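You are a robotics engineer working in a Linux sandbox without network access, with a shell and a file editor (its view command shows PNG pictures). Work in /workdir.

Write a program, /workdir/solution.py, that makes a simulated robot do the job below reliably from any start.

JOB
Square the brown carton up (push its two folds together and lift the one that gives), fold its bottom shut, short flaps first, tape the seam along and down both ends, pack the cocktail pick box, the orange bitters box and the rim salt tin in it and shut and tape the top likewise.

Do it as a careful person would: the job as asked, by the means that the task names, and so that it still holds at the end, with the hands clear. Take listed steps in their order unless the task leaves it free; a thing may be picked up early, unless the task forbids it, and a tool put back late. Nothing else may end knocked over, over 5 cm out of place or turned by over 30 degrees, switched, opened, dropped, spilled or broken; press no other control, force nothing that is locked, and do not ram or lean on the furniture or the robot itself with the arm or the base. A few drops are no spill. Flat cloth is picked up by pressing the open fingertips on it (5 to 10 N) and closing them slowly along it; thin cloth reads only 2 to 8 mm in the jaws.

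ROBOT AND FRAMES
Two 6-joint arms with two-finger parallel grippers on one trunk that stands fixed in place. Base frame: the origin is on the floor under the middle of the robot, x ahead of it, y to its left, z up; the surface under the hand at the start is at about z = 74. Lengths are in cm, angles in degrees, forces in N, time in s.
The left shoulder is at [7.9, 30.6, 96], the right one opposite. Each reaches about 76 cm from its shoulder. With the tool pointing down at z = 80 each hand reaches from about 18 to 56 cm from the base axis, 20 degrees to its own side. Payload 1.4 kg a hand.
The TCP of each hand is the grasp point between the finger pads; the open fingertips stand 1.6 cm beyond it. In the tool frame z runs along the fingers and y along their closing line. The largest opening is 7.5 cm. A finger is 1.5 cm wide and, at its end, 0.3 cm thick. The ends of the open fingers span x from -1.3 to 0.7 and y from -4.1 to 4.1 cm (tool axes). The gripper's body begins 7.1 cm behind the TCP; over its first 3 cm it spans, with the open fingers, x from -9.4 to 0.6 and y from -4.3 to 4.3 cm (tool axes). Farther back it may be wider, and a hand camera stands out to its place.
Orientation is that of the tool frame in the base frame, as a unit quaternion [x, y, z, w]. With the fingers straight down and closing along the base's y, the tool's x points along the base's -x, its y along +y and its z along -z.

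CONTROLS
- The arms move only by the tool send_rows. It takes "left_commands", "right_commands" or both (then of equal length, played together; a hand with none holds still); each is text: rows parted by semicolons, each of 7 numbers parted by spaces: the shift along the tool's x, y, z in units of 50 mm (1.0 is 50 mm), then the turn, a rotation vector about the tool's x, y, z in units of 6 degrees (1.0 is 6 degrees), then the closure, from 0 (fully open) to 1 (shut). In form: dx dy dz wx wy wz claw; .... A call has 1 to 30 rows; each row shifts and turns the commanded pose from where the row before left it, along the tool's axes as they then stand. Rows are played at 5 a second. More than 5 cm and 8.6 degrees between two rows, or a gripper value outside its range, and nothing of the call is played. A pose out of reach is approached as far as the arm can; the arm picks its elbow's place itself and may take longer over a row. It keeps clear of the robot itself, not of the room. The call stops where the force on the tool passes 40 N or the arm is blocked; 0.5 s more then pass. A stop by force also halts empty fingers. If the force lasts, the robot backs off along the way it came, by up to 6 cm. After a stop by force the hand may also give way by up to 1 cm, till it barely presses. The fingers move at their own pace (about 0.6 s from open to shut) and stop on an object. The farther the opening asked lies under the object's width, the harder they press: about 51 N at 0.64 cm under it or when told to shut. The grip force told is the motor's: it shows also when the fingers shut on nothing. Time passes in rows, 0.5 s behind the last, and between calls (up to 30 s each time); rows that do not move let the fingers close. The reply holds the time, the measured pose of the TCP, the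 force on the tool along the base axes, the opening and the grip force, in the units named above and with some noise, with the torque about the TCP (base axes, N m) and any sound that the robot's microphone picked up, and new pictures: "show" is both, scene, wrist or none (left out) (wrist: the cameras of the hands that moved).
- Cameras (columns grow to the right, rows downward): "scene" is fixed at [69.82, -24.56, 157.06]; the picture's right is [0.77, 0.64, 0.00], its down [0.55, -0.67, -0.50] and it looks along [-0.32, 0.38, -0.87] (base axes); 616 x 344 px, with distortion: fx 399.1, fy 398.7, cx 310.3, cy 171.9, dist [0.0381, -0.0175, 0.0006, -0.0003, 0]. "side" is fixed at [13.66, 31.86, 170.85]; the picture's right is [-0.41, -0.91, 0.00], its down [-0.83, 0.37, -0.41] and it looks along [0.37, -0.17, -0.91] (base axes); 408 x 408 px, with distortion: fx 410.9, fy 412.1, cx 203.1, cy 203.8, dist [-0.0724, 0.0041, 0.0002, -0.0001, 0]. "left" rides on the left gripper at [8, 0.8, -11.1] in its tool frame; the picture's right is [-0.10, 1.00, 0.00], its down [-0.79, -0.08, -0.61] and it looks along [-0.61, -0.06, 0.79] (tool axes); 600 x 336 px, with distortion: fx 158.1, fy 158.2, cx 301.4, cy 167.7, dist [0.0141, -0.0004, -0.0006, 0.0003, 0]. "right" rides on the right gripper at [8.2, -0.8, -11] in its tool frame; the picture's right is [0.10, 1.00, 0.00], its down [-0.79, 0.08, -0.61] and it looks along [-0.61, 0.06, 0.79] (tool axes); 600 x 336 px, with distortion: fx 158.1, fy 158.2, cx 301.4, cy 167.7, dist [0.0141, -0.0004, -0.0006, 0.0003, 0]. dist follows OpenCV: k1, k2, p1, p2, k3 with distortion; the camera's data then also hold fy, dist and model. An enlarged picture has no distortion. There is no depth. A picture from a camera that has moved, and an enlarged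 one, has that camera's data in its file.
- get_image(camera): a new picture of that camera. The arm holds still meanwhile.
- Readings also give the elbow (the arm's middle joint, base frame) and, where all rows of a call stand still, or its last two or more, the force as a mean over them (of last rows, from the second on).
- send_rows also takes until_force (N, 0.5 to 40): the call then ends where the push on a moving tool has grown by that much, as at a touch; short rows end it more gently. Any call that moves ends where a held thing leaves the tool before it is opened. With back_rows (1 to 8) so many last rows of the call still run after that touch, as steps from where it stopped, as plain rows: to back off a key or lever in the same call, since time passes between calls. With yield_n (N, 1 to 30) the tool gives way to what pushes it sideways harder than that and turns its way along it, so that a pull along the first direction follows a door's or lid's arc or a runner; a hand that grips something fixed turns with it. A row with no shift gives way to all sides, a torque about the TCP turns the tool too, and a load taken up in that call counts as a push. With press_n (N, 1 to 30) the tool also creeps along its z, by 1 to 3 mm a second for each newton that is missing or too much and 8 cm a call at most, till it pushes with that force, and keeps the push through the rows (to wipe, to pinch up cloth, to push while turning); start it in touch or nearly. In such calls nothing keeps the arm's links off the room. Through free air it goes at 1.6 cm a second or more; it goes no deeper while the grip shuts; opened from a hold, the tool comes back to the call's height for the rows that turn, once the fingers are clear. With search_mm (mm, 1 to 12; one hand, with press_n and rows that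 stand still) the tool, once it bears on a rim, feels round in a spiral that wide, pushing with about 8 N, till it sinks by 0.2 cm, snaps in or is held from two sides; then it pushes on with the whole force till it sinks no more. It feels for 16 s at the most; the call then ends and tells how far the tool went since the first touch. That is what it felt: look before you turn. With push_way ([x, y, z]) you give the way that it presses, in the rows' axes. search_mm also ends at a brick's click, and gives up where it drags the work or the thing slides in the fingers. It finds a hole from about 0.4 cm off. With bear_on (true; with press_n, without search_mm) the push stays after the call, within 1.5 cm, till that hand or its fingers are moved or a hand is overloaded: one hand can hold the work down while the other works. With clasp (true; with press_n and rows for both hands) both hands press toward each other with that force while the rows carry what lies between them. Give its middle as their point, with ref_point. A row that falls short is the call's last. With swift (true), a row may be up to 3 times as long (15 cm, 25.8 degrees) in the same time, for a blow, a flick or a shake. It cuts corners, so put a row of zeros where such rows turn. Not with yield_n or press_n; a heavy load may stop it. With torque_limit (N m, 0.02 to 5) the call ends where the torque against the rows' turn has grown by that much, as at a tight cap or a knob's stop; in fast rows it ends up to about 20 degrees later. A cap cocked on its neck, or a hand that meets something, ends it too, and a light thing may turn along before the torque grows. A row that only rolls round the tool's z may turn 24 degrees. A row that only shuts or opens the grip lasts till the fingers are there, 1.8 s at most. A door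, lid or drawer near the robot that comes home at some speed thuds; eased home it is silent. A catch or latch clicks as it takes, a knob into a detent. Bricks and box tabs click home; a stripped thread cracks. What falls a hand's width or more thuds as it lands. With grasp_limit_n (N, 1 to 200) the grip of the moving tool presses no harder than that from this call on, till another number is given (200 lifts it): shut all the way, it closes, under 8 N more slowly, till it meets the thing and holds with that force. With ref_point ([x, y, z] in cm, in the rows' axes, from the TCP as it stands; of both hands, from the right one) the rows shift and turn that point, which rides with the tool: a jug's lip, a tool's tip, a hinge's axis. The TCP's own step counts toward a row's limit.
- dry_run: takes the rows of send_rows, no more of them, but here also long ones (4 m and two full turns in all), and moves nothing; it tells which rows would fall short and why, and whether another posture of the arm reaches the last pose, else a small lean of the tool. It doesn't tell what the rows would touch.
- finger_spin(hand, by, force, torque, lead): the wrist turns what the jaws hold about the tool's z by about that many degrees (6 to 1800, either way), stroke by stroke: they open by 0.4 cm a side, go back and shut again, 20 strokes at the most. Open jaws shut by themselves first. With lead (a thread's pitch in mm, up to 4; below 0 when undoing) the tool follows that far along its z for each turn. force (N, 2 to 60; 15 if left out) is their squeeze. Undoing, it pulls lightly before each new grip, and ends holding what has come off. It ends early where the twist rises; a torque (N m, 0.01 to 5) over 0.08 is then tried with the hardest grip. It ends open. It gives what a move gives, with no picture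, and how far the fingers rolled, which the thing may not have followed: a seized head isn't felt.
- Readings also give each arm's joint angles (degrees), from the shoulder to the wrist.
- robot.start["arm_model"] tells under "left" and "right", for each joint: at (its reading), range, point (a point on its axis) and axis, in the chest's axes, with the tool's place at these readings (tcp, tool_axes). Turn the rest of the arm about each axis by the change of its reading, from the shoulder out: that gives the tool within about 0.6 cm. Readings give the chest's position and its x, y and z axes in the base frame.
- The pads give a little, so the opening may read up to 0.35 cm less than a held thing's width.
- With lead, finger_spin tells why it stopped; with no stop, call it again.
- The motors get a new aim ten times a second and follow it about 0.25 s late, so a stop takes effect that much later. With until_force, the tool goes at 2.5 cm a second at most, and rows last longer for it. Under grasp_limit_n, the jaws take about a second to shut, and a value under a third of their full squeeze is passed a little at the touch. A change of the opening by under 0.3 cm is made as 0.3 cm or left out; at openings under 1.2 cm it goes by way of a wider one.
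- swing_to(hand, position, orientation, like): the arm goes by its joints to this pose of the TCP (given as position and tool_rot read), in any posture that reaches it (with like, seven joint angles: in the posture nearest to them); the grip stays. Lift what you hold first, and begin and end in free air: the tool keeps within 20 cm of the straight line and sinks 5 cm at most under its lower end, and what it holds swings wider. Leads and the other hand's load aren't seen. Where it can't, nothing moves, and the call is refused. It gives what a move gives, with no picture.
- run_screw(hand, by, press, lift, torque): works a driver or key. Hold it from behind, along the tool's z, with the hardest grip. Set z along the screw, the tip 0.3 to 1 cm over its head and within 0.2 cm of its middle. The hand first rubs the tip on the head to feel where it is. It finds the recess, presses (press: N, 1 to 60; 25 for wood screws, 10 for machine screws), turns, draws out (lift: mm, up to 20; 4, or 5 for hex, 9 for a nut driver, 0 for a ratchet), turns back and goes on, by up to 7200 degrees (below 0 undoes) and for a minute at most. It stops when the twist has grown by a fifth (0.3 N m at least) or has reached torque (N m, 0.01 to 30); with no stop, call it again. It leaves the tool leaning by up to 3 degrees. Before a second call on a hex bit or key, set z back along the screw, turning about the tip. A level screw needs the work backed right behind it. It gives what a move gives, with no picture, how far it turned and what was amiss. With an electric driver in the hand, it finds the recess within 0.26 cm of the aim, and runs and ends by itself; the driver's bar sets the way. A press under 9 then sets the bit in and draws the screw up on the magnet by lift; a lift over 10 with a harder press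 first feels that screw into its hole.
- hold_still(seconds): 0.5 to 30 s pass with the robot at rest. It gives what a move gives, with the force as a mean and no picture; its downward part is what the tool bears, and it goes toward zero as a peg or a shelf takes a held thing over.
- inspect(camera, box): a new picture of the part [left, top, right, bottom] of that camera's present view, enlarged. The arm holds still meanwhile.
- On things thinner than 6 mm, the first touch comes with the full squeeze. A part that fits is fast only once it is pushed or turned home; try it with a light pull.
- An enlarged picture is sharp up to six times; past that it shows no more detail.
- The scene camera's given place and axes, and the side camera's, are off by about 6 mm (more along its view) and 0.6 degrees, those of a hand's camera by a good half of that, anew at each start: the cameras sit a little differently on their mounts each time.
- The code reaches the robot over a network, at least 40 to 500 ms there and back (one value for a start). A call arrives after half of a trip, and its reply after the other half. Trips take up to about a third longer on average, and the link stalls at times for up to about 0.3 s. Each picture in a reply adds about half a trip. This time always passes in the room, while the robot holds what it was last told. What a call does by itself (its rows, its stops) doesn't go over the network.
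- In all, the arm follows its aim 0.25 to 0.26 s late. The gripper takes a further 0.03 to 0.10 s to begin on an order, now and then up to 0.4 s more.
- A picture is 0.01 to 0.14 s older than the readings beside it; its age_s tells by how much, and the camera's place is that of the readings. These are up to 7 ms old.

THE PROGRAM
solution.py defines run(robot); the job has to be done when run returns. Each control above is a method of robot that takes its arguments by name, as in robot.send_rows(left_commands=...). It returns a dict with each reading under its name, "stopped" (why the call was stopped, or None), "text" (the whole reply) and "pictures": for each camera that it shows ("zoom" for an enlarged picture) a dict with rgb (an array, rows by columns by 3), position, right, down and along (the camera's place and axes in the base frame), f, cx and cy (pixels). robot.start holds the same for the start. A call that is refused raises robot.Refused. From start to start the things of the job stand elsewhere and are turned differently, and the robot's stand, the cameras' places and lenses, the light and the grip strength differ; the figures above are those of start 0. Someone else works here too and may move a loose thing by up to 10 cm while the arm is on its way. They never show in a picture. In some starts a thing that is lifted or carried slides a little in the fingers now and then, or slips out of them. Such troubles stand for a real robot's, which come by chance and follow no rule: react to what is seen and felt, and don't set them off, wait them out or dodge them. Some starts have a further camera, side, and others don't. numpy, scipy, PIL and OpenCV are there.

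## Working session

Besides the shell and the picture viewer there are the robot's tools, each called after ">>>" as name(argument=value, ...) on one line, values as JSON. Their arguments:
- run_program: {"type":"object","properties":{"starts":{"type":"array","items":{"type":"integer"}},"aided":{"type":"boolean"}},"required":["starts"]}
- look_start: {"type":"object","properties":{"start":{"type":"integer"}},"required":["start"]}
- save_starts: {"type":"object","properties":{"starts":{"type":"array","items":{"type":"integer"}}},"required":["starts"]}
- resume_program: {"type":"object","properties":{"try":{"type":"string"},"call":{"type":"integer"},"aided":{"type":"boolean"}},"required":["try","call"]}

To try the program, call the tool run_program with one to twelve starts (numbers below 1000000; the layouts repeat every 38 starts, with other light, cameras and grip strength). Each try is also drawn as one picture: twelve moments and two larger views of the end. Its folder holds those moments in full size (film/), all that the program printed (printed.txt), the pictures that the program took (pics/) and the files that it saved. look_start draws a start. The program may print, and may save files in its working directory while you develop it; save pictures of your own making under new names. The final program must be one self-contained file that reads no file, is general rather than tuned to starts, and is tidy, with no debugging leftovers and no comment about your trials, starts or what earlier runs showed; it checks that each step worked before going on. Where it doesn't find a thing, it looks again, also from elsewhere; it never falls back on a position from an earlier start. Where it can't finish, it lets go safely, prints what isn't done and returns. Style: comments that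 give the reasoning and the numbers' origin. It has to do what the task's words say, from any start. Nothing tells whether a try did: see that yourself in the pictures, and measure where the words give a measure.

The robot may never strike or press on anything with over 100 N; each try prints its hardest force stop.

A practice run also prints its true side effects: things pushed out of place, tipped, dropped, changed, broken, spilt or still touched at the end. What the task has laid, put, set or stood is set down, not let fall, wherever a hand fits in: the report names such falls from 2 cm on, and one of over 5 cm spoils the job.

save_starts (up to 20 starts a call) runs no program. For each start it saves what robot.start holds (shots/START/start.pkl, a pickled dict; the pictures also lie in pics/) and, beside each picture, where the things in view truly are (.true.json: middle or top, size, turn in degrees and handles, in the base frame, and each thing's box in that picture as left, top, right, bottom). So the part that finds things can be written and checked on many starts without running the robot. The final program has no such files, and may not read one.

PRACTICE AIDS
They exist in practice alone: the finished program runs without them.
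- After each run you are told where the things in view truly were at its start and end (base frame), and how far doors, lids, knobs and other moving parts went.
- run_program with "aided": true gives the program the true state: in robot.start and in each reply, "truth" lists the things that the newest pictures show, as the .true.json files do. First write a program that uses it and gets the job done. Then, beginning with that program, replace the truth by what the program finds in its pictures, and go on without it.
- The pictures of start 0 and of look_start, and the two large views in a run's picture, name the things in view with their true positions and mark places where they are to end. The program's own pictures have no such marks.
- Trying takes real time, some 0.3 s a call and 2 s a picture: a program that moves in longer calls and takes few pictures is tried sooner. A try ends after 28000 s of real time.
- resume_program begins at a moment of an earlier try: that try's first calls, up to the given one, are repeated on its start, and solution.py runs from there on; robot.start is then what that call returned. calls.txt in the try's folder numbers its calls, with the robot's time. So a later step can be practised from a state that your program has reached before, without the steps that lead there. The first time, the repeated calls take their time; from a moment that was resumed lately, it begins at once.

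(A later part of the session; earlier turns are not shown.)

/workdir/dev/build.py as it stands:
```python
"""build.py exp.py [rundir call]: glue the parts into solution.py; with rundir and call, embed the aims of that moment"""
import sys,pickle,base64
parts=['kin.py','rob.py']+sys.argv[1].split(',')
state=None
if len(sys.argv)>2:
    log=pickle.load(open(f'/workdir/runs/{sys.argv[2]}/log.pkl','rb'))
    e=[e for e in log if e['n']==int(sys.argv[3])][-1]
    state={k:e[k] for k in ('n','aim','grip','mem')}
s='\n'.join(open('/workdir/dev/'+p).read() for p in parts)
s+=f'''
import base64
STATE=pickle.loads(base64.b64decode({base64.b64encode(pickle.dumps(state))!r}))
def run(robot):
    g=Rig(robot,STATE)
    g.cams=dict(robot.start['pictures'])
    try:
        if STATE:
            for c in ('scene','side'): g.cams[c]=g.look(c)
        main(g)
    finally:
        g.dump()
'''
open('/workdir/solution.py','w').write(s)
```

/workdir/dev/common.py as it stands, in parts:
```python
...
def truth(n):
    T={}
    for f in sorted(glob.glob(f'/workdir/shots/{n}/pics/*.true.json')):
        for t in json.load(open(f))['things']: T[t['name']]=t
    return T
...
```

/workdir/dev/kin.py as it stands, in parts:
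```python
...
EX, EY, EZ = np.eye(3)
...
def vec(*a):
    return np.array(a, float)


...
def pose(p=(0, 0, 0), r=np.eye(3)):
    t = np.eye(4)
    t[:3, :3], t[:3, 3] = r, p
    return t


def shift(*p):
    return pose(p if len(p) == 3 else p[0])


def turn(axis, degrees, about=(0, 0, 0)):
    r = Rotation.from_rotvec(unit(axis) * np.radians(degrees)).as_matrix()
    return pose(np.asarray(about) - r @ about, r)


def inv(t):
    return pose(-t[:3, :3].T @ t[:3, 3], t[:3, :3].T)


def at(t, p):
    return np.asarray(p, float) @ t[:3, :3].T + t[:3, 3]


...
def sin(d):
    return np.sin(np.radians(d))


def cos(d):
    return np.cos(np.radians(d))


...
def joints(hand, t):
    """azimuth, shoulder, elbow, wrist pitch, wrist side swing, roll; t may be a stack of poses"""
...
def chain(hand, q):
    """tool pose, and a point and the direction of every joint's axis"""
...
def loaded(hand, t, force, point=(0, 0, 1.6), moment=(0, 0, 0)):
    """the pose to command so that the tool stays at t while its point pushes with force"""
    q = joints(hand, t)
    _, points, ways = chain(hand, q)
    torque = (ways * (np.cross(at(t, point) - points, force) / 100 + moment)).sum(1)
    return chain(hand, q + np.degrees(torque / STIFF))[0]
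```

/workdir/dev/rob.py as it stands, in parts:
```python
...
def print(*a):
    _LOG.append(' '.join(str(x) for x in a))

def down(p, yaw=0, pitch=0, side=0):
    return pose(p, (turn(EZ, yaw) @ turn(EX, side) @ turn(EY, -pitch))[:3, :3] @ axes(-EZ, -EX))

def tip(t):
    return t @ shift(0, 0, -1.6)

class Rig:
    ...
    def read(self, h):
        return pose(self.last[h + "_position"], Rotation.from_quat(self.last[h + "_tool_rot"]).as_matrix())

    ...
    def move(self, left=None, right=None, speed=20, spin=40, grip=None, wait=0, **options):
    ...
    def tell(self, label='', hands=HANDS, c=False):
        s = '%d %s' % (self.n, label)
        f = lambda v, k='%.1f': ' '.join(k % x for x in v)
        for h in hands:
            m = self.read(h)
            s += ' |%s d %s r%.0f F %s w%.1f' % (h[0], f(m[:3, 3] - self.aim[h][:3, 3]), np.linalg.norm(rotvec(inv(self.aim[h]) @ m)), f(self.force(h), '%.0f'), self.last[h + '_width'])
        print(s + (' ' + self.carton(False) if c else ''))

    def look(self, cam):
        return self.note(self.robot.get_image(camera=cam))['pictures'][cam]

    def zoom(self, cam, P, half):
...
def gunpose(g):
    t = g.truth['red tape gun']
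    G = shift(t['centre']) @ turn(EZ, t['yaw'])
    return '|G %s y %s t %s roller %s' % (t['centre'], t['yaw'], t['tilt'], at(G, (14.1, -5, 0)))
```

```bash
cd /workdir/dev; ./L | cut -c1-125
```

```text
/workdir/runs/023_start21
a
33  |l d -0.4 -0.0 -0.2 r0 F -2 0 -1 w0.0 |r d 0.1 -0.3 0.1 r1 F -1 -0 1 w0.0 |C 35.4 12.6 74.2 y -92.0 t 0 W 91.2 b 0 0 0 0 
      tips [array([35.51, 26.55, 85.81]), array([34.98, -1.37, 86.08])]
34  |l d -0.2 2.1 -1.2 r7 F 2 16 5 w0.0 |r d -0.5 -1.4 -0.6 r4 F -1 -15 6 w0.0 |C 35.4 12.6 74.2 y -92.0 t 0 W 93.7 b 0 0 0 0
      tips [array([35.21, 23.72, 85.27]), array([35.22,  2.62, 86.21])]
35  |l d -0.3 1.9 -0.9 r6 F -2 13 5 w0.0 |r d -0.5 -1.1 -0.3 r3 F -1 -11 5 w0.0 |C 35.4 12.6 74.2 y -92.0 t 0 W 93.9 b 0 0 0 
      tips [array([35.22, 23.76, 85.22]), array([35.25,  2.61, 86.05])]
36  |l d -0.3 1.6 -0.8 r6 F -1 9 4 w0.0 |r d -0.5 -1.0 -0.2 r3 F -2 -8 2 w0.0 |C 35.4 12.6 74.2 y -92.0 t 0 W 93.5 b 0 0 0 0 
      tips [array([35.29, 23.77, 84.96]), array([35.22,  2.47, 85.81])]
37  |l d -0.3 1.3 -0.8 r5 F 1 7 2 w0.0 |r d -0.5 -0.8 -0.0 r2 F -3 -7 4 w0.0 |C 35.4 12.6 74.2 y -92.0 t 0 W 92.9 b 0 0 0 0 t
      tips [array([35.42, 23.67, 84.72]), array([35.21,  2.31, 85.51])]
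38  |l d -0.2 1.0 -0.5 r4 F -2 3 1 w0.0 |r d -0.4 -0.7 -0.2 r2 F 0 -4 2 w0.0 |C 35.6 12.5 74.2 y -93.0 t 0 W 92.8 b 0 0 0 0 t
      tips [array([35.74, 23.64, 84.66]), array([35.21,  2.15, 84.98])]
39  |l d -0.1 0.7 -0.3 r3 F -1 3 1 w0.0 |r d -0.4 -0.5 -0.1 r1 F -2 -4 0 w0.0 |C 35.6 12.5 74.2 y -93.0 t 0 W 92.4 b 0 0 0 0 
      tips [array([35.95, 23.58, 84.55]), array([35.26,  2.  , 84.65])]
40  |l d -0.2 0.3 0.0 r1 F 1 2 1 w0.0 |r d -0.2 -0.1 0.2 r0 F 1 -1 1 w0.0 |C 35.6 12.5 74.2 y -93.0 t 0 W 92.0 b 0 0 0 0 t 0 
      tips [array([36.11, 23.57, 84.39]), array([35.36,  1.85, 84.33])]
41  |l d -0.1 0.1 0.1 r1 F -2 -1 -0 w0.0 |r d 0.2 0.1 0.1 r0 F 2 1 -1 w0.0 |C 35.6 12.5 74.2 y -93.0 t 0 W 91.2 b 0 0 0 0 t 0
      tips [array([35.78, 26.67, 85.11]), array([35.09, -1.02, 85.08])]
b
42  |l d -0.2 -0.0 -0.1 r1 F 1 1 -0 w0.0 |r d -0.1 -0.1 -0.2 r1 F 1 -1 1 w0.0 |C 35.6 12.5 74.2 y -93.0 t 0 W 91.2 b 0 0 0 0 
      tips [array([36.16, 26.48, 85.92]), array([34.78, -1.31, 85.84])]
43  |l d 1.5 1.9 -0.8 r8 F -1 10 1 w0.0 |r d 0.3 -1.9 -1.7 r6 F -1 -11 2 w0.0 |C 36.1 11.7 74.2 y -94.0 t 0 W 95.5 b 0 0 0 0 
      tips [array([36.32, 23.59, 85.23]), array([35.13,  2.11, 85.9 ])]
44  |l d 1.3 1.6 -0.7 r7 F 2 11 0 w0.0 |r d 0.5 -1.5 -1.0 r5 F 1 -9 1 w0.0 |C 35.8 10.5 74.2 y -93.0 t 0 W 101.1 b 0 0 0 0 t 
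      tips [array([35.88, 23.5 , 84.96]), array([34.93,  2.05, 85.68])]
45  |l d 1.1 1.3 -0.6 r6 F 1 8 0 w0.0 |r d 0.5 -1.4 -0.8 r5 F -0 -8 2 w0.0 |C 35.6 10.4 74.2 y -92.0 t 0 W 100.9 b 0 0 0 0 t 
      tips [array([35.47, 23.39, 84.7 ]), array([34.51,  1.76, 85.03])]
46  |l d 0.8 1.0 -0.5 r4 F -2 4 1 w0.0 |r d 0.3 -1.2 -0.7 r4 F 0 -6 -1 w0.0 |C 35.4 10.4 74.2 y -91.0 t 0 W 100.4 b 0 0 0 0 t
      tips [array([34.84, 23.24, 84.34]), array([33.89,  1.43, 84.29])]
47  |l d 0.6 0.8 -0.4 r3 F 0 4 -1 w0.0 |r d 0.2 -0.9 -0.4 r3 F -1 -4 2 w0.0 |C 35.3 10.4 74.2 y -91.0 t 0 W 100.1 b 0 0 0 0 t
      tips [array([34.43, 23.23, 84.14]), array([33.31,  1.29, 83.81])]
48  |l d 0.3 0.5 -0.3 r2 F -1 1 0 w0.0 |r d 0.1 -0.7 -0.2 r2 F 0 -3 0 w0.0 |C 35.3 10.5 74.2 y -91.0 t 0 W 98.8 b 0 0 0 0 t 0
      tips [array([33.84, 23.1 , 83.8 ]), array([32.69,  1.01, 83.17])]
49  |l d 0.2 0.0 0.0 r1 F 0 -0 0 w0.0 |r d 0.2 -0.3 0.1 r1 F -1 -0 0 w0.0 |C 35.3 10.5 74.2 y -91.0 t 0 W 97.8 b 0 0 0 0 t 0 
      tips [array([33.28, 22.96, 83.63]), array([32.03,  0.62, 82.26])]
50  |l d -0.1 0.1 0.1 r1 F -1 -2 1 w0.0 |r d 0.1 -0.2 -0.1 r1 F 2 2 -2 w0.0 |C 35.3 10.5 74.2 y -91.0 t 0 W 91.4 b 0 0 0 0 t 
      tips [array([36.25, 26.61, 85.04]), array([35.  , -1.42, 84.87])]
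```

```bash
cd /workdir/dev
cat > e9.py <<'E'
def main(g):
    C = shift(34.5, 8.15, 91.65) @ turn(EZ, -1)
    def arc(a, h, r=5.7, gap=.2):
        return h - r * sin(a) + gap * cos(a), r * cos(a) + gap * sin(a)
    def go(*ps, **k):
        g.move(left=[p['left'] for p in ps], right=[p['right'] for p in ps], **k); g.tell(c=1)
    Lt = lambda *p, pitch=0, f=(0, 0, 0): loaded('left', C @ tip(down(p, side=-45, pitch=pitch)), C[:3, :3] @ vec(*f))
    Rt = lambda *p, pitch=0, f=(0, 0, 0): loaded('right', C @ tip(down(p, side=30, pitch=pitch)), C[:3, :3] @ vec(*f))
    def front(a, f=5):
        # flap's top edge rides on the sloped edge, 2.5 cm above the tip
        x, z = arc(a, 7.7, 7.6)
        d = vec(sin(max(a, 40)), cos(max(a, 40))) * 2.5
        return dict(left=Lt(8.5, 0, -1.5, f=(-f * cos(a), 0, 0)), right=Rt(-x - d[0] - .6, 0, z - d[1], pitch=5, f=(f * cos(a), 0, -f * sin(max(a, 40)))))
    go(dict(left=Lt(10, 0, 4), right=Rt(-11, -1, 3, pitch=55)), dict(left=Lt(10, 0, -1.5), right=Rt(-12.5, 0, 6, pitch=30)), dict(left=Lt(8.7, 0, -1.5), right=Rt(-12, 0, 5.7, pitch=5)))
    for a in (0, 15, 30, 45, 60, 75): go(front(a), speed=5)
    go(front(90), speed=5, wait=15)
    g.zoom('scene', (35, 5, 92), 22)
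    go(front(70, 0), front(45, 0))
    g.move(right=down((30, -25, 95)), left=[Lt(11, 0, 0)], grip=dict(right=0))
    Lh = lambda y, z: C @ tip(down((0, y, z), -90, 45))
    g.move(left=[Lt(11, 4, 8), Lh(5, 8)]); g.move(left=Lh(5, 5), grip=dict(left=0)); g.tell(c=1)
    g.zoom('scene', (35, 5, 92), 22); g.zoom('side', (35, 5, 92), 22)
E
python3 build.py e9.py 022_start21 102
```

```text
(no output)
```

>>> resume_program(try="022_start21", call=102, aided=true)

```text
start 21: the program ran to its end; ended at 198 s after 17 calls; force stops 0; side effects: none; picture: runs/024_start21/film.png
truly, at the start (base frame, cm): brown carton middle [34.8, 12.3, 74.2], turned -90.0 degrees; cocktail pick box middle [43.9, 40.0, 76.0], turned -80.0 degrees; brown carton inside top [30.3, 12.3, 81.8], turned -90.0 degrees; orange bitters box middle [52.8, 41.5, 76.9], turned -80.0 degrees; rim salt tin middle [34.7, 38.4, 76.8], turned -80.0 degrees; brown carton back bottom flap middle [25.9, -2.7, 75.1], turned to 0.0 degrees (shut 90.0, open 0.0); brown carton back wall middle [34.8, -2.7, 75.1], turned to 178.0 degrees (shut 90.0, open 0.0); brown carton front bottom flap middle [25.9, 12.3, 74.2], turned to 0.0 degrees (shut 90.0, open 0.0); brown carton left bottom flap middle [26.3, 15.3, 74.8], turned to 0.0 degrees (shut 90.0, open 0.0); brown carton left wall middle [34.8, 15.3, 74.8], turned to 2.0 degrees (shut 90.0, open 0.0); brown carton back top flap middle [43.7, -2.7, 75.1], turned to 0.0 degrees (shut 90.0, open 0.0); brown carton front top flap middle [43.7, 12.3, 74.2], turned to 0.0 degrees (shut 90.0, open 0.0); brown carton left top flap middle [43.3, 15.3, 74.8], turned to 0.0 degrees (shut 90.0, open 0.0); red tape gun middle [37.3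, -28.9, 77.8], turned 0.0 degrees; tape gun board middle [37.8, -29.2, 74.4], turned -90.0 degrees; gift board middle [43.4, 39.9, 74.4], turned -80.0 degrees
truly, at the end (base frame, cm): brown carton middle [28.6, 2.4, 86.6], turned -72.0 degrees; cocktail pick box middle [43.9, 40.0, 76.0], turned -80.0 degrees; brown carton inside top [35.9, 4.8, 91.1], turned -72.0 degrees; orange bitters box middle [52.8, 41.5, 76.9], turned -80.0 degrees; rim salt tin middle [34.7, 38.4, 76.8], turned -80.0 degrees; brown carton left bottom flap middle [33.8, 11.3, 91.3], turned to 89.8 degrees (shut 90.0, open 0.0); brown carton back bottom flap middle [40.5, 6.2, 94.2], turned to 50.3 degrees (shut 90.0, open 0.0); brown carton left wall middle [32.6, 14.9, 86.6], turned to 89.6 degrees (shut 90.0, open 0.0); brown carton front bottom flap middle [30.3, 3.0, 95.1], turned to 27.4 degrees (shut 90.0, open 0.0); brown carton back wall middle [43.3, 7.2, 86.6], turned to 90.4 degrees (shut 90.0, open 0.0); brown carton right bottom flap middle [38.1, -1.7, 91.2], turned to 92.2 degrees (shut 90.0, open 0.0); brown carton left top flap middle [32.6, 14.9, 78.2], turned to -0.0 degrees (shut 90.0, open 0.0); red tape gun middle [37.3, -29.1, 77.8], turned -1.0 degrees; tape gun board middle [37.8, -29.2, 74.4], turned -90.0 degrees; brown carton back top flap middle [43.2, 7.2, 77.8], turned to 1.0 degrees (shut 90.0, open 0.0); brown carton right wall middle [39.3, -5.3, 86.6], turned to 89.6 degrees (shut 90.0, open 0.0)
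truly, parts that move: brown carton back bottom flap turns from 90 (shut) to 0 (open) degrees: 0 at the start, 0 to 90.3 on the way, 50.3 at the end; brown carton back wall turns from 90 (shut) to 0 (open) degrees: 178 at the start, 90.4 to 178 on the way, 90.4 at the end; brown carton front bottom flap turns from 90 (shut) to 0 (open) degrees: 0 at the start, -0.2 to 52.3 on the way, 27.4 at the end; brown carton left bottom flap turns from 90 (shut) to 0 (open) degrees: 0 at the start, 0 to 90.1 on the way, 89.8 at the end; brown carton left wall turns from 90 (shut) to 0 (open) degrees: 2 at the start, 2 to 89.6 on the way, 89.6 at the end; brown carton back top flap turns from 90 (shut) to 0 (open) degrees: 0 at the start, 0 to 6.1 on the way, 1 at the end; brown carton front top flap turns from 90 (shut) to 0 (open) degrees: 0 at the start, -4 to 5.7 on the way, -0.8 at the end; brown carton left top flap turns from 90 (shut) to 0 (open) degrees: 0 at the start, 0 to 0 on the way, -0 at the end
```

```bash
cd /workdir/dev; ./F zoom 3 0 99 0.7
```

```text
/workdir/runs/024_start21
105  |l d 0.2 -0.1 0.2 r1 F 3 0 -0 w0.0 |r d 0.2 -0.1 0.3 r1 F -2 -2 -1 w0.0 |C 26.8 8.6 86.6 y -91.0 t 90 W 87.4 b 90 92 0 50 t 0 0 2 0
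106  |l d 1.1 -0.1 0.0 r3 F 5 2 0 w0.0 |r d -0.6 0.1 0.4 r2 F -4 -3 2 w0.0 |C 26.1 8.8 86.6 y -91.0 t 90 W 87.4 b 90 92 10 50 t 0 0 2 0
107  |l d 1.2 -0.1 0.1 r3 F 6 0 0 w0.0 |r d -1.0 0.1 0.4 r3 F -6 -3 2 w0.0 |C 26.3 8.8 86.8 y -91.0 t 90 W 87.4 b 90 92 19 50 t 0 0 1 1
108  |l d 1.2 -0.1 0.1 r3 F 6 0 0 w0.0 |r d -1.0 0.1 0.5 r3 F -6 -2 2 w0.0 |C 26.4 8.7 86.8 y -91.0 t 90 W 87.4 b 90 92 32 50 t 0 0 1 2
109  |l d 1.2 -0.1 0.1 r3 F 2 1 -0 w0.0 |r d -1.2 0.3 0.7 r4 F -6 -1 2 w0.0 |C 26.8 8.3 86.6 y -90.0 t 90 W 87.4 b 90 92 40 50 t 0 0 1 2
110  |l d 1.2 -0.1 0.2 r3 F 2 2 -1 w0.0 |r d -1.5 0.5 1.0 r5 F -3 0 7 w0.0 |C 27.1 8.3 86.6 y -89.0 t 90 W 87.4 b 90 92 44 50 t 0 0 0 4
111  |l d 1.4 -0.2 0.2 r3 F 4 -0 0 w0.0 |r d -1.7 0.7 1.3 r5 F -6 -0 7 w0.0 |C 27.7 8.3 86.6 y -90.0 t 90 W 87.4 b 90 92 47 50 t 0 0 -2 4
112  |l d 1.2 -0.1 0.2 r3 F 2 0 1 w0.0 |r d -1.8 1.0 1.8 r7 F -5 -0 12 w0.0 |C 28.0 8.3 86.6 y -90.0 t 90 W 87.4 b 90 92 52 50 t 0 0 -4 6
114  |l d 1.0 -0.1 0.2 r2 F 1 0 1 w0.0 |r d -0.3 0.2 0.1 r1 F -1 -1 -1 w0.0 |C 27.8 7.9 86.6 y -88.0 t 90 W 87.4 b 90 92 35 50 t 0 0 -1 1
117  |l d 0.1 0.1 0.4 r1 F 2 1 1 w7.5 |r d 0.2 0.1 0.1 r1 F 2 1 0 w7.5 |C 28.6 2.4 86.6 y -72.0 t 90 W 89.6 b 90 92 27 50 t 0 - - 1
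3
```

View /workdir/view/p.png

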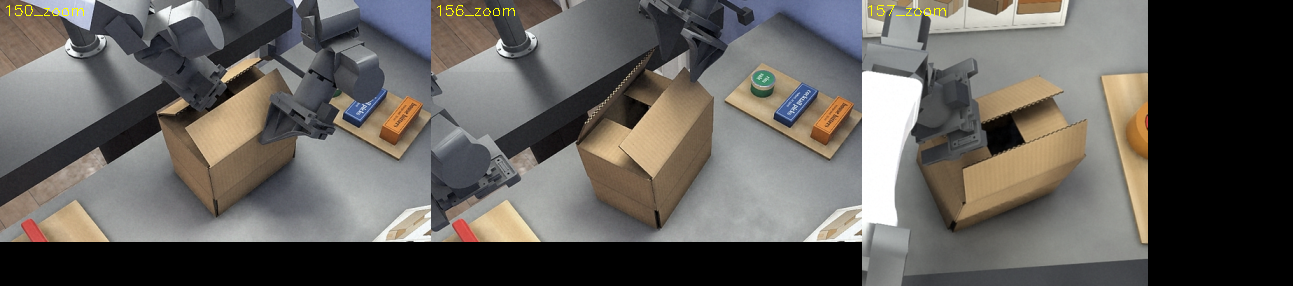

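```bash
cd /workdir/dev; cat >> rob.py <<'E'

def standing(g, z=91.65):
    c = g.truth['brown carton']
    R = turn(EZ, c['yaw'] + 90)
    return shift(c['centre'][0], c['centre'][1], z) @ R @ shift(7.7, 0, 0)

def arc(a, h, r=5.7, gap=.2):
    return h - r * sin(a) + gap * cos(a), r * cos(a) + gap * sin(a)
E
cat > e9.py <<'E'
def main(g):
    C = standing(g)
    def go(*ps, **k):
        g.move(left=[p['left'] for p in ps], right=[p['right'] for p in ps], **k); g.tell(c=1)
    Lt = lambda *p, pitch=0, f=(0, 0, 0): loaded('left', C @ tip(down(p, -18, side=-45, pitch=pitch)), C[:3, :3] @ vec(*f))
    Rt = lambda *p, pitch=0, f=(0, 0, 0): loaded('right', C @ tip(down(p, side=10, pitch=pitch)), C[:3, :3] @ vec(*f))
    def front(a, f=5, **k):
        x, z = arc(a, 7.7, 6.3, **k)
        return dict(left=Lt(8.7, 0, -1.5, f=(-f * cos(a), 0, 0)), right=Rt(-x - .5, 0, z, pitch=30, f=(f * cos(a), 0, -f * sin(a))))
    g.move(left=[Lt(3, 6, 9)], right=[Rt(-11, -8, 9, pitch=30)], grip=dict(left=1, right=1))
    go(dict(left=Lt(11, 2, 7), right=Rt(-9, 0, 7, pitch=30)), dict(left=Lt(10.5, 0, -1.5), right=Rt(-9, 0, 7, pitch=30)), front(27, 0, gap=1))
    for a, f in ((35, 2), (50, 5), (65, 5), (80, 5)): go(front(a, f), speed=5)
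    go(front(90, 7), speed=5, wait=15)
    go(front(70, 0), front(45, 0))
    g.move(right=[Rt(-8, -4, 9, pitch=30), down((30, -25, 95))], left=[Lt(11, 0, -1), Lt(11, 2, 7)])
    C = standing(g)
    Lh = lambda y, z: C @ tip(down((0, y, z), -90, 45))
    g.move(left=[Lt(3, 6, 9), Lh(5, 8)]); g.move(left=Lh(5, 5), grip=dict(left=0, right=0)); g.tell(c=1)
    for z, f in ((3, 0), (2, 2), (1, 6), (.2, 10), (.2, 14), (.2, 18)):
        g.move(left=loaded('left', Lh(5, z + .4), -f * EZ), speed=4, spin=15, wait=2); g.tell('f%d' % f, ['left'], c=1)
    g.zoom('scene', (35, 5, 92), 22); g.zoom('side', (35, 5, 92), 22)
E
python3 build.py e9.py 024_start21 119
```

```text
(no output)
```

>>> resume_program(try="024_start21", call=119, aided=true)

```text
start 21: the program ran to its end; ended at 231 s after 21 calls; force stops 0; side effects: carton back is still touched; carton left bottom is still touched; carton back bottom is still touched; carton front bottom is still touched; picture: runs/025_start21/film.png
truly, at the start (base frame, cm): brown carton middle [34.8, 12.3, 74.2], turned -90.0 degrees; cocktail pick box middle [43.9, 40.0, 76.0], turned -80.0 degrees; brown carton inside top [30.3, 12.3, 81.8], turned -90.0 degrees; orange bitters box middle [52.8, 41.5, 76.9], turned -80.0 degrees; rim salt tin middle [34.7, 38.4, 76.8], turned -80.0 degrees; brown carton back bottom flap middle [25.9, -2.7, 75.1], turned to 0.0 degrees (shut 90.0, open 0.0); brown carton back wall middle [34.8, -2.7, 75.1], turned to 178.0 degrees (shut 90.0, open 0.0); brown carton front bottom flap middle [25.9, 12.3, 74.2], turned to 0.0 degrees (shut 90.0, open 0.0); brown carton left bottom flap middle [26.3, 15.3, 74.8], turned to 0.0 degrees (shut 90.0, open 0.0); brown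 carton left wall middle [34.8, 15.3, 74.8], turned to 2.0 degrees (shut 90.0, open 0.0); brown carton back top flap middle [43.7, -2.7, 75.1], turned to 0.0 degrees (shut 90.0, open 0.0); brown carton front top flap middle [43.7, 12.3, 74.2], turned to 0.0 degrees (shut 90.0, open 0.0); brown carton left top flap middle [43.3, 15.3, 74.8], turned to 0.0 degrees (shut 90.0, open 0.0); red tape gun middle [37.3, -28.9, 77.8], turned 0.0 degrees; tape gun board middle [37.8, -29.2, 74.4], turned -90.0 degrees; gift board middle [43.4, 39.9, 74.4], turned -80.0 degrees
truly, at the end (base frame, cm): brown carton middle [26.5, 1.0, 86.6], turned -63.0 degrees; cocktail pick box middle [43.9, 40.0, 76.0], turned -80.0 degrees; brown carton inside top [33.3, 4.5, 91.1], turned -63.0 degrees; orange bitters box middle [52.8, 41.5, 76.9], turned -80.0 degrees; rim salt tin middle [34.7, 38.4, 76.8], turned -80.0 degrees; brown carton left bottom flap middle [30.2, 10.3, 91.0], turned to 94.8 degrees (shut 90.0, open 0.0); brown carton back bottom flap middle [37.8, 6.1, 94.2], turned to 49.9 degrees (shut 90.0, open 0.0); brown carton left wall middle [28.6, 13.7, 86.6], turned to 87.7 degrees (shut 90.0, open 0.0); brown carton back wall middle [40.4, 7.5, 86.6], turned to 92.3 degrees (shut 90.0, open 0.0); brown carton front bottom flap middle [29.0, 2.3, 94.3], turned to 47.6 degrees (shut 90.0, open 0.0); brown carton right bottom flap middle [36.7, -1.8, 91.2], turned to 92.0 degrees (shut 90.0, open 0.0); brown carton left top flap middle [28.6, 13.7, 78.1], turned to -0.0 degrees (shut 90.0, open 0.0); brown carton back top flap middle [40.2, 7.4, 77.8], turned to 3.2 degrees (shut 90.0, open 0.0); brown carton right wall middle [38.3, -5.3, 86.6], turned to 87.7 degrees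 (shut 90.0, open 0.0); brown carton front top flap middle [26.5, 1.0, 77.8], turned to 1.2 degrees (shut 90.0, open 0.0); red tape gun middle [37.3, -29.1, 77.8], turned -1.0 degrees
truly, parts that move: brown carton back bottom flap turns from 90 (shut) to 0 (open) degrees: 0 at the start, 0 to 50.4 on the way, 49.9 at the end; brown carton back wall turns from 90 (shut) to 0 (open) degrees: 178 at the start, 90.4 to 178 on the way, 92.3 at the end; brown carton front bottom flap turns from 90 (shut) to 0 (open) degrees: 0 at the start, -0.2 to 88.9 on the way, 47.6 at the end; brown carton left bottom flap turns from 90 (shut) to 0 (open) degrees: 0 at the start, 0 to 94.8 on the way, 94.8 at the end; brown carton left wall turns from 90 (shut) to 0 (open) degrees: 2 at the start, 2 to 89.6 on the way, 87.7 at the end; brown carton back top flap turns from 90 (shut) to 0 (open) degrees: 0 at the start, 0 to 6.1 on the way, 3.2 at the end; brown carton front top flap turns from 90 (shut) to 0 (open) degrees: 0 at the start, -4 to 2.2 on the way, 1.2 at the end; brown carton left top flap turns from 90 (shut) to 0 (open) degrees: 0 at the start, 0 to 0 on the way, -0 at the end
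```

```bash
cd /workdir/dev; ./F zoom 3 1 99 0.7
```

```text
/workdir/runs/025_start21
123  |l d 0.3 -0.2 0.3 r1 F 4 1 0 w0.0 |r d -0.0 -0.2 0.1 r0 F -1 -2 0 w0.0 |C 28.6 2.4 86.6 y -72.0 t 90 W 89.5 b 90 92 27 50 t 0 0 -1 1
124  |l d 0.6 -0.1 0.2 r1 F 1 0 -0 w0.0 |r d -0.2 -0.2 0.3 r1 F -2 -1 -0 w0.0 |C 28.7 2.5 86.6 y -72.0 t 90 W 89.5 b 90 92 30 50 t 0 0 -1 1
125  |l d 1.0 0.0 0.1 r2 F 6 -0 0 w0.0 |r d -0.3 -0.0 0.4 r1 F -3 -1 3 w0.0 |C 28.6 2.4 86.6 y -72.0 t 90 W 89.5 b 90 92 46 50 t 0 0 0 0
126  |l d 0.7 -0.1 0.2 r2 F 1 0 -0 w0.0 |r d 0.2 0.4 0.9 r2 F -0 0 5 w0.0 |C 28.6 2.4 86.6 y -72.0 t 90 W 89.5 b 90 92 58 50 t 0 0 0 0
127  |l d 0.4 -0.1 0.4 r1 F -3 1 -0 w0.0 |r d 0.8 0.8 1.1 r3 F 0 -3 5 w0.0 |C 28.6 2.4 86.6 y -72.0 t 90 W 89.5 b 90 92 75 50 t 0 0 0 0
128  |l d 0.2 -0.3 0.4 r1 F 1 -0 -1 w0.0 |r d 1.3 1.3 1.4 r5 F 0 2 5 w0.0 |C 28.3 2.4 86.6 y -72.0 t 90 W 89.5 b 90 92 89 50 t 0 0 2 0
129  |l d 0.2 -0.3 0.4 r1 F 1 0 1 w0.0 |r d 0.2 -0.1 0.2 r0 F 1 0 -0 w0.0 |C 28.5 2.4 86.6 y -72.0 t 90 W 89.5 b 90 92 49 50 t 0 0 1 1
132  |l d 0.1 -0.2 0.3 r1 F -0 1 -1 w7.5 |r d 0.3 -0.1 0.0 r1 F 1 0 1 w7.5 |C 27.3 1.4 86.6 y -67.0 t 90 W 88.6 b 90 92 47 50 t 0 - - 1
133 f0 |l d 0.1 -0.3 0.5 r1 F 0 0 1 w7.5 |C 27.1 1.3 86.6 y -67.0 t 90 W 88.6 b 90 92 47 50 t 0 - 1 1
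134 f2 |l d 0.3 -0.3 0.5 r1 F -1 1 1 w7.5 |C 26.6 1.1 86.6 y -65.0 t 90 W 88.1 b 90 92 48 50 t 0 - 1 1
135 f6 |l d 0.6 -0.3 0.7 r2 F -0 0 2 w7.5 |C 26.3 0.9 86.6 y -63.0 t 90 W 87.8 b 90 92 48 50 t 0 - 1 0
136 f10 |l d 1.6 -0.8 1.4 r5 F -3 4 14 w7.5 |C 26.2 0.9 86.8 y -63.0 t 90 W 87.6 b 94 92 48 50 t 0 - 1 1
137 f14 |l d 2.4 -1.3 1.8 r8 F -4 4 17 w7.4 |C 26.4 1.0 86.6 y -63.0 t 90 W 87.8 b 94 92 48 50 t 0 - 1 3
138 f18 |l d 3.1 -1.9 2.1 r10 F -1 2 16 w7.5 |C 26.5 1.0 86.6 y -63.0 t 90 W 87.7 b 95 92 48 50 t 0 - 1 3
2
```

View /workdir/view/p.png

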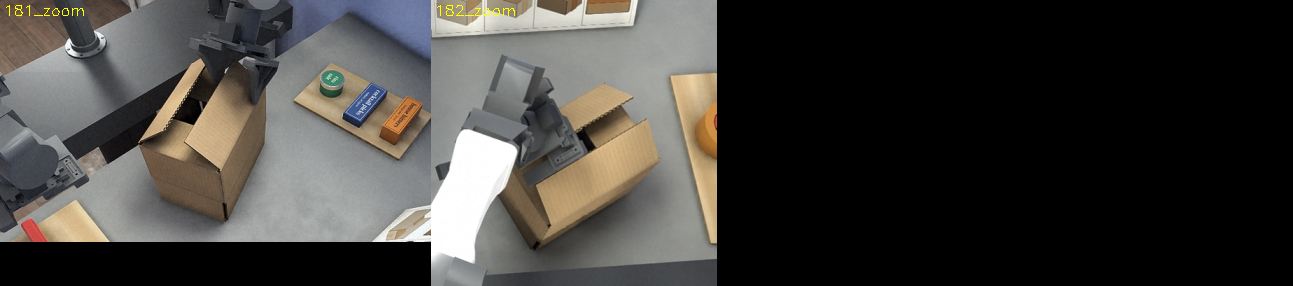

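```bash
cd /workdir/dev; cat > e12.py <<'E'
def main(g):
    g.move(left=shift(0, 0, 3) @ g.aim['left'])
    C = standing(g)
    Lh = lambda y, z: C @ tip(down((0, y, z), -90, 45))
    g.move(left=Lh(3, 8)); g.tell(c=1)
    for z, f, w in ((3, 0, 7.5), (2.5, 3, 7.5), (1.5, 9, 6.5), (.2, 12, 6), (.2, 16, 6)):
        g.move(left=loaded('left', Lh(3, z + .4), -f * EZ), speed=4, spin=15, wait=2, grip=dict(left=1 - w / 7.5)); g.tell('f%d' % f, ['left'], c=1)
    g.zoom('scene', (35, 5, 92), 22); g.look('scene')
    t = g.truth['red tape gun']
    G = shift(t['centre']) @ turn(EZ, t['yaw'])
    H = down((-8, -1.7, 0), 0, 10)
    g.move(right=[G @ shift(0, 0, 7) @ H, G @ H], speed=12)
    g.move(grip={'right': 1}, wait=5)
    up = shift(0, 0, 1.5)
    g.move(right=[up @ G @ turn(EZ, a) @ H for a in range(0, -91, -15)] + [G @ turn(EZ, -90) @ H], speed=10); print(gunpose(g))
    g.move(grip={'right': 0}, wait=4)
    g.move(right=shift(0, 0, 7) @ g.aim['right']); print(gunpose(g))
    t = g.truth['red tape gun']
    G = shift(t['centre']) @ turn(EZ, t['yaw'])
    H = down((-6.5, -1.7, 0), 180, 0)
    g.move(right=[G @ shift(0, 0, 7) @ down((-7, -1.7, 0), 90), G @ shift(0, 0, 7) @ H, G @ H], speed=12)
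    g.move(grip={'right': 1}, wait=5); g.tell(c=1)
    g.move(right=shift(0, 0, 7) @ g.aim['right'], speed=10); print(gunpose(g))
    g.look('scene')
E
python3 build.py e12.py 025_start21 132
```

```text
(no output)
```

>>> resume_program(try="025_start21", call=132, aided=true)

```text
start 21: the program ran to its end; ended at 255 s after 20 calls; force stops 0; side effects: carton back bottom is still touched; carton front bottom is still touched; tape gun is still touched; picture: runs/026_start21/film.png
truly, at the start (base frame, cm): brown carton middle [34.8, 12.3, 74.2], turned -90.0 degrees; cocktail pick box middle [43.9, 40.0, 76.0], turned -80.0 degrees; brown carton inside top [30.3, 12.3, 81.8], turned -90.0 degrees; orange bitters box middle [52.8, 41.5, 76.9], turned -80.0 degrees; rim salt tin middle [34.7, 38.4, 76.8], turned -80.0 degrees; brown carton back bottom flap middle [25.9, -2.7, 75.1], turned to 0.0 degrees (shut 90.0, open 0.0); brown carton back wall middle [34.8, -2.7, 75.1], turned to 178.0 degrees (shut 90.0, open 0.0); brown carton front bottom flap middle [25.9, 12.3, 74.2], turned to 0.0 degrees (shut 90.0, open 0.0); brown carton left bottom flap middle [26.3, 15.3, 74.8], turned to 0.0 degrees (shut 90.0, open 0.0); brown carton left wall middle [34.8, 15.3, 74.8], turned to 2.0 degrees (shut 90.0, open 0.0); brown carton back top flap middle [43.7, -2.7, 75.1], turned to 0.0 degrees (shut 90.0, open 0.0); brown carton front top flap middle [43.7, 12.3, 74.2], turned to 0.0 degrees (shut 90.0, open 0.0); brown carton left top flap middle [43.3, 15.3, 74.8], turned to 0.0 degrees (shut 90.0, open 0.0); red tape gun middle [37.3, -28.9, 77.8], turned 0.0 degrees; tape gun board middle [37.8, -29.2, 74.4], turned -90.0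 degrees; gift board middle [43.4, 39.9, 74.4], turned -80.0 degrees
truly, at the end (base frame, cm): brown carton middle [27.3, 1.4, 86.6], turned -67.0 degrees; cocktail pick box middle [43.9, 40.0, 76.0], turned -80.0 degrees; brown carton inside top [34.3, 4.4, 91.1], turned -67.0 degrees; orange bitters box middle [52.8, 41.5, 76.9], turned -80.0 degrees; rim salt tin middle [34.7, 38.4, 76.8], turned -80.0 degrees; brown carton left bottom flap middle [31.6, 10.5, 91.3], turned to 90.1 degrees (shut 90.0, open 0.0); brown carton front bottom flap middle [30.8, 2.9, 91.7], turned to 90.3 degrees (shut 90.0, open 0.0); brown carton back bottom flap middle [38.0, 5.6, 91.8], turned to 89.1 degrees (shut 90.0, open 0.0); red tape gun middle [36.5, -28.5, 83.9], turned -93.0 degrees; brown carton left wall middle [30.2, 14.1, 86.6], turned to 88.6 degrees (shut 90.0, open 0.0); brown carton back wall middle [41.5, 7.1, 86.6], turned to 91.4 degrees (shut 90.0, open 0.0); brown carton right bottom flap middle [37.1, -2.1, 91.2], turned to 92.1 degrees (shut 90.0, open 0.0); tape gun board middle [37.8, -29.2, 74.4], turned -90.0 degrees; brown carton right wall middle [38.6, -5.6, 86.6], turned to 88.6 degrees (shut 90.0, open 0.0); brown carton left top flap middle [30.2, 14.1, 78.2], turned to -0.0 degrees (shut 90.0, open 0.0); brown carton front top flap middle [27.3, 1.4, 77.8], turned to 1.3 degrees (shut 90.0, open 0.0)
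truly, parts that move: brown carton back bottom flap turns from 90 (shut) to 0 (open) degrees: 0 at the start, 0 to 89.1 on the way, 89.1 at the end; brown carton back wall turns from 90 (shut) to 0 (open) degrees: 178 at the start, 90.4 to 178 on the way, 91.4 at the end; brown carton front bottom flap turns from 90 (shut) to 0 (open) degrees: 0 at the start, 0 to 90.3 on the way, 90.3 at the end; brown carton left bottom flap turns from 90 (shut) to 0 (open) degrees: 0 at the start, 0 to 90.1 on the way, 90.1 at the end; brown carton left wall turns from 90 (shut) to 0 (open) degrees: 2 at the start, 2 to 89.6 on the way, 88.6 at the end; brown carton back top flap turns from 90 (shut) to 0 (open) degrees: 0 at the start, 0 to 1.6 on the way, 0.8 at the end; brown carton front top flap turns from 90 (shut) to 0 (open) degrees: 0 at the start, -0.7 to 2.2 on the way, 1.3 at the end; brown carton left top flap turns from 90 (shut) to 0 (open) degrees: 0 at the start, 0 to 0 on the way, -0 at the end
```

```bash
cd /workdir/dev; ./F zoom,scene 3 1 99 0.7
```

```text
/workdir/runs/026_start21
136  |l d 0.0 -0.3 0.2 r1 F 2 -2 1 w7.5 |r d 0.2 -0.1 0.1 r1 F 4 1 0 w7.5 |C 27.3 1.4 86.6 y -67.0 t 90 W 88.6 b 90 92 47 50 t 0 - 1 -
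137 f0 |l d 0.3 -0.3 0.5 r1 F -1 0 2 w7.5 |C 27.3 1.4 86.6 y -67.0 t 90 W 88.6 b 90 92 54 50 t 0 - 1 1
138 f3 |l d 0.5 -0.8 0.9 r3 F -1 1 2 w7.5 |C 27.3 1.4 86.6 y -67.0 t 90 W 88.6 b 90 92 59 56 t 0 - 1 1
139 f9 |l d 1.5 -1.5 1.6 r5 F -0 -0 7 w6.5 |C 27.3 1.4 86.6 y -67.0 t 90 W 88.6 b 90 92 77 75 t 0 - 1 1
140 f12 |l d 2.1 -2.0 2.2 r8 F -0 1 15 w5.9 |C 27.4 1.5 86.6 y -67.0 t 90 W 88.6 b 90 92 90 89 t 0 - 0 2
141 f16 |l d 2.6 -2.8 2.6 r11 F 0 2 18 w6.0 |C 27.3 1.4 86.6 y -67.0 t 90 W 88.6 b 90 92 90 89 t 0 - 1 1
|G [36.9, -29.1, 78.0] y -93.0 t 1 roller [ 31.17 -42.92  78.  ]
|G [36.8, -29.1, 77.8] y -91.0 t 0 roller [ 31.55 -43.11  77.8 ]
150  |l d 2.6 -2.8 2.6 r10 F -0 1 19 w6.0 |r d 0.1 0.1 0.4 r0 F 0 0 1 w2.2 |C 27.3 1.4 86.6 y -67.0 t 90 W 88.6 b 90 92 90 89 t 0 0 - -
|G [36.5, -28.5, 83.9] y -93.0 t 2 roller [ 30.77 -42.32  83.9 ]
3
```

View /workdir/view/p.png

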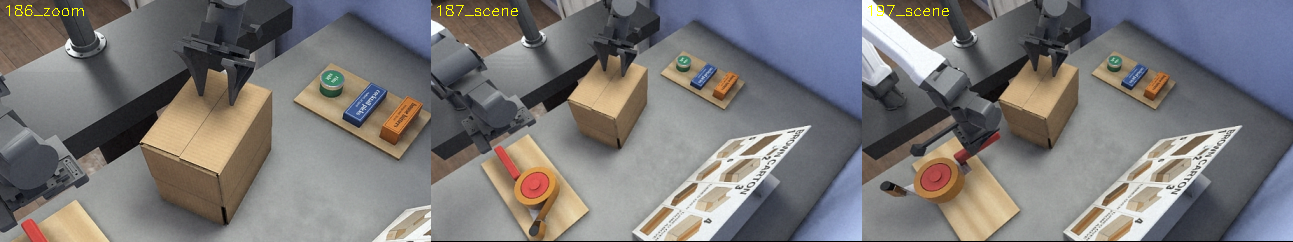

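```bash
cd /workdir/dev
cat >> rob.py <<'E'

def jpath(h, a, b, n=8):
    qa, qb = joints(h, a), joints(h, b)
    return [chain(h, qa + (qb - qa) * s)[0] for s in np.linspace(0, 1, n + 1)[1:]]

def gunat(s, z, psi):  # seam frame: x = travel
    return shift(s, 0, z) @ turn(EY, -psi) @ pose((0, 0, 0), np.column_stack([-EZ, -EX, EY])) @ shift(-14.1, 5, 0)

def weigh(t, H, f, w=3.6):
    """command so that the gun's roller pushes with f while the hand carries the gun"""
    P = at(inv(H), (14.1, -5, 0)); M = at(inv(H), (2.5, -.5, 0))
    return loaded('right', t, f + w * EZ, P, np.cross(at(t, M) - at(t, P), w * EZ) / 100)
E
cat > e13.py <<'E'
def main(g):
    S = shift(34.4, 4.25, 91.9) @ turn(EZ, 113)
    H = down((-6.5, -1.7, 0), 180, 0)
    R = lambda s, z, psi, fs=0, fz=0: weigh(S @ gunat(s, z, psi) @ H, H, S[:3, :3] @ vec(fs, 0, fz))
    def step(*a, pic=0, **k):
        g.move(right=R(*a), speed=4, spin=15, wait=1); g.tell(str(a), ['right'], c=1)
        t = g.truth['red tape gun']
        print('     gun err', at(inv(S), t['centre']) - gunat(*a[:3])[:3, 3], 'roller read', at(inv(S) @ g.read('right') @ inv(H), (14.1, -5, 0)))
        if pic: g.zoom('scene', at(S, (-10, 0, 0)), 9)
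    a = shift(0, 0, 9) @ g.aim['right']
    g.move(right=[a] + jpath('right', a, R(-18, 0, 15)))
    step(-13, -4.5, 15, pic=1)
    step(-12, -4.5, 15, 3, pic=1)
    step(-12, -2, 15, 3)
    step(-12, 0, 15, 3, pic=1)
    step(-11, 1.4, 15, 1, -1)
    step(-8, 1.3, 15, 0, -4, pic=1)
    step(-6, 4, 15, 0, 0, pic=1)
E
python3 build.py e13.py 026_start21 152
```

```text
(no output)
```

>>> resume_program(try="026_start21", call=152, aided=true)

```text
start 21: the program ran to its end; ended at 275 s after 15 calls; force stops 0; side effects: carton front bottom is still touched; tape gun is still touched; picture: runs/027_start21/film.png
truly, at the start (base frame, cm): brown carton middle [34.8, 12.3, 74.2], turned -90.0 degrees; cocktail pick box middle [43.9, 40.0, 76.0], turned -80.0 degrees; brown carton inside top [30.3, 12.3, 81.8], turned -90.0 degrees; orange bitters box middle [52.8, 41.5, 76.9], turned -80.0 degrees; rim salt tin middle [34.7, 38.4, 76.8], turned -80.0 degrees; brown carton back bottom flap middle [25.9, -2.7, 75.1], turned to 0.0 degrees (shut 90.0, open 0.0); brown carton back wall middle [34.8, -2.7, 75.1], turned to 178.0 degrees (shut 90.0, open 0.0); brown carton front bottom flap middle [25.9, 12.3, 74.2], turned to 0.0 degrees (shut 90.0, open 0.0); brown carton left bottom flap middle [26.3, 15.3, 74.8], turned to 0.0 degrees (shut 90.0, open 0.0); brown carton left wall middle [34.8, 15.3, 74.8], turned to 2.0 degrees (shut 90.0, open 0.0); brown carton back top flap middle [43.7, -2.7, 75.1], turned to 0.0 degrees (shut 90.0, open 0.0); brown carton front top flap middle [43.7, 12.3, 74.2], turned to 0.0 degrees (shut 90.0, open 0.0); brown carton left top flap middle [43.3, 15.3, 74.8], turned to 0.0 degrees (shut 90.0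, open 0.0); red tape gun middle [37.3, -28.9, 77.8], turned 0.0 degrees; tape gun board middle [37.8, -29.2, 74.4], turned -90.0 degrees; gift board middle [43.4, 39.9, 74.4], turned -80.0 degrees
truly, at the end (base frame, cm): brown carton middle [27.2, 1.4, 86.6], turned -67.0 degrees; cocktail pick box middle [43.9, 40.0, 76.0], turned -80.0 degrees; brown carton inside top [34.2, 4.4, 91.1], turned -67.0 degrees; orange bitters box middle [52.8, 41.5, 76.9], turned -80.0 degrees; rim salt tin middle [34.7, 38.4, 76.8], turned -80.0 degrees; brown carton left bottom flap middle [31.6, 10.5, 91.3], turned to 90.3 degrees (shut 90.0, open 0.0); brown carton front bottom flap middle [30.7, 2.9, 91.7], turned to 90.4 degrees (shut 90.0, open 0.0); brown carton back bottom flap middle [37.9, 5.6, 91.7], turned to 90.3 degrees (shut 90.0, open 0.0); red tape gun middle [39.8, -8.9, 108.7], turned 112.0 degrees; brown carton left wall middle [30.2, 14.1, 86.6], turned to 88.8 degrees (shut 90.0, open 0.0); brown carton back wall middle [41.4, 7.1, 86.6], turned to 91.2 degrees (shut 90.0, open 0.0); brown carton right bottom flap middle [37.1, -2.1, 91.2], turned to 92.1 degrees (shut 90.0, open 0.0); brown carton right wall middle [38.5, -5.6, 86.6], turned to 88.8 degrees (shut 90.0, open 0.0); brown carton left top flap middle [30.2, 14.1, 78.2], turned to -0.0 degrees (shut 90.0, open 0.0); brown carton front top flap middle [27.3, 1.4, 77.8], turned to 1.9 degrees (shut 90.0, open 0.0); brown carton back top flap middle [41.5, 7.1, 77.8], turned to -0.1 degrees (shut 90.0, open 0.0)
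truly, parts that move: brown carton back bottom flap turns from 90 (shut) to 0 (open) degrees: 0 at the start, 0 to 90.3 on the way, 90.3 at the end; brown carton back wall turns from 90 (shut) to 0 (open) degrees: 178 at the start, 91.2 to 178 on the way, 91.2 at the end; brown carton front bottom flap turns from 90 (shut) to 0 (open) degrees: 0 at the start, 0 to 90.4 on the way, 90.4 at the end; brown carton left bottom flap turns from 90 (shut) to 0 (open) degrees: 0 at the start, 0 to 90.3 on the way, 90.3 at the end; brown carton left wall turns from 90 (shut) to 0 (open) degrees: 2 at the start, 2 to 88.8 on the way, 88.8 at the end; brown carton back top flap turns from 90 (shut) to 0 (open) degrees: 0 at the start, -0.1 to 1.6 on the way, -0.1 at the end; brown carton front top flap turns from 90 (shut) to 0 (open) degrees: 0 at the start, 0 to 1.9 on the way, 1.9 at the end; brown carton left top flap turns from 90 (shut) to 0 (open) degrees: 0 at the start, 0 to 0 on the way, -0 at the end
```

```bash
cd /workdir/dev; ./F zoom 3 0 99 0.8
```

```text
/workdir/runs/027_start21
156 (-13, -4.5, 15) |r d -0.3 -0.2 -2.2 r5 F 1 0 -3 w2.2 |C 27.2 1.4 86.6 y -67.0 t 90 W 88.6 b 90 92 90 89 t 0 - 1 0
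     gun err [0.32 0.18 0.37] roller read [-12.9    0.15  -4.43]
  ! 158 {'heard': 'rip'}
158 (-12, -4.5, 15, 3) |r d 0.5 -1.4 -2.2 r7 F 2 -4 -5 w2.2 |C 27.2 1.4 86.6 y -67.0 t 90 W 88.6 b 90 92 90 89 t 0 - 1 0
     gun err [-0.31  0.03  0.37] roller read [-12.46  -0.08  -4.52]
  ! 160 {'heard': 'rip'}
160 (-12, -2, 15, 3) |r d 0.4 -1.4 -2.3 r7 F 2 -3 -6 w2.2 |C 27.2 1.4 86.6 y -67.0 t 90 W 88.6 b 90 92 90 89 t 0 - 1 0
     gun err [-0.27  0.12  0.27] roller read [-12.47   0.07  -2.13]
161 (-12, 0, 15, 3) |r d 0.0 -0.4 -1.9 r4 F 1 0 -4 w2.2 |C 27.2 1.4 86.6 y -67.0 t 90 W 88.8 b 90 92 90 89 t 0 - 1 0
     gun err [1.56 0.1  0.77] roller read [-10.04   0.28   0.94]
163 (-11, 1.4, 15, 1, -1) |r d -0.1 -0.2 -2.1 r4 F 1 -1 -5 w2.2 |C 27.2 1.4 86.6 y -67.0 t 90 W 88.8 b 90 92 90 89 t 0 - 1 0
     gun err [ 0.83  0.2  -0.03] roller read [-10.29   0.54   1.2 ]
  ! 164 {'heard': 'rip'}
164 (-8, 1.3, 15, 0, -4) |r d -0.1 -0.1 -0.4 r2 F -2 -1 -2 w2.2 |C 27.2 1.4 86.6 y -67.0 t 90 W 88.8 b 90 92 90 90 t 0 - 2 0
     gun err [ 0.1   0.44 -0.23] roller read [-8.42  0.79  0.49]
166 (-6, 4, 15, 0, 0) |r d -0.1 -0.3 -2.1 r5 F 2 1 -4 w2.2 |C 27.2 1.4 86.6 y -67.0 t 90 W 88.8 b 90 92 90 90 t 0 - 2 0
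     gun err [0.26 0.17 0.47] roller read [-6.13  0.02  4.17]
5
```

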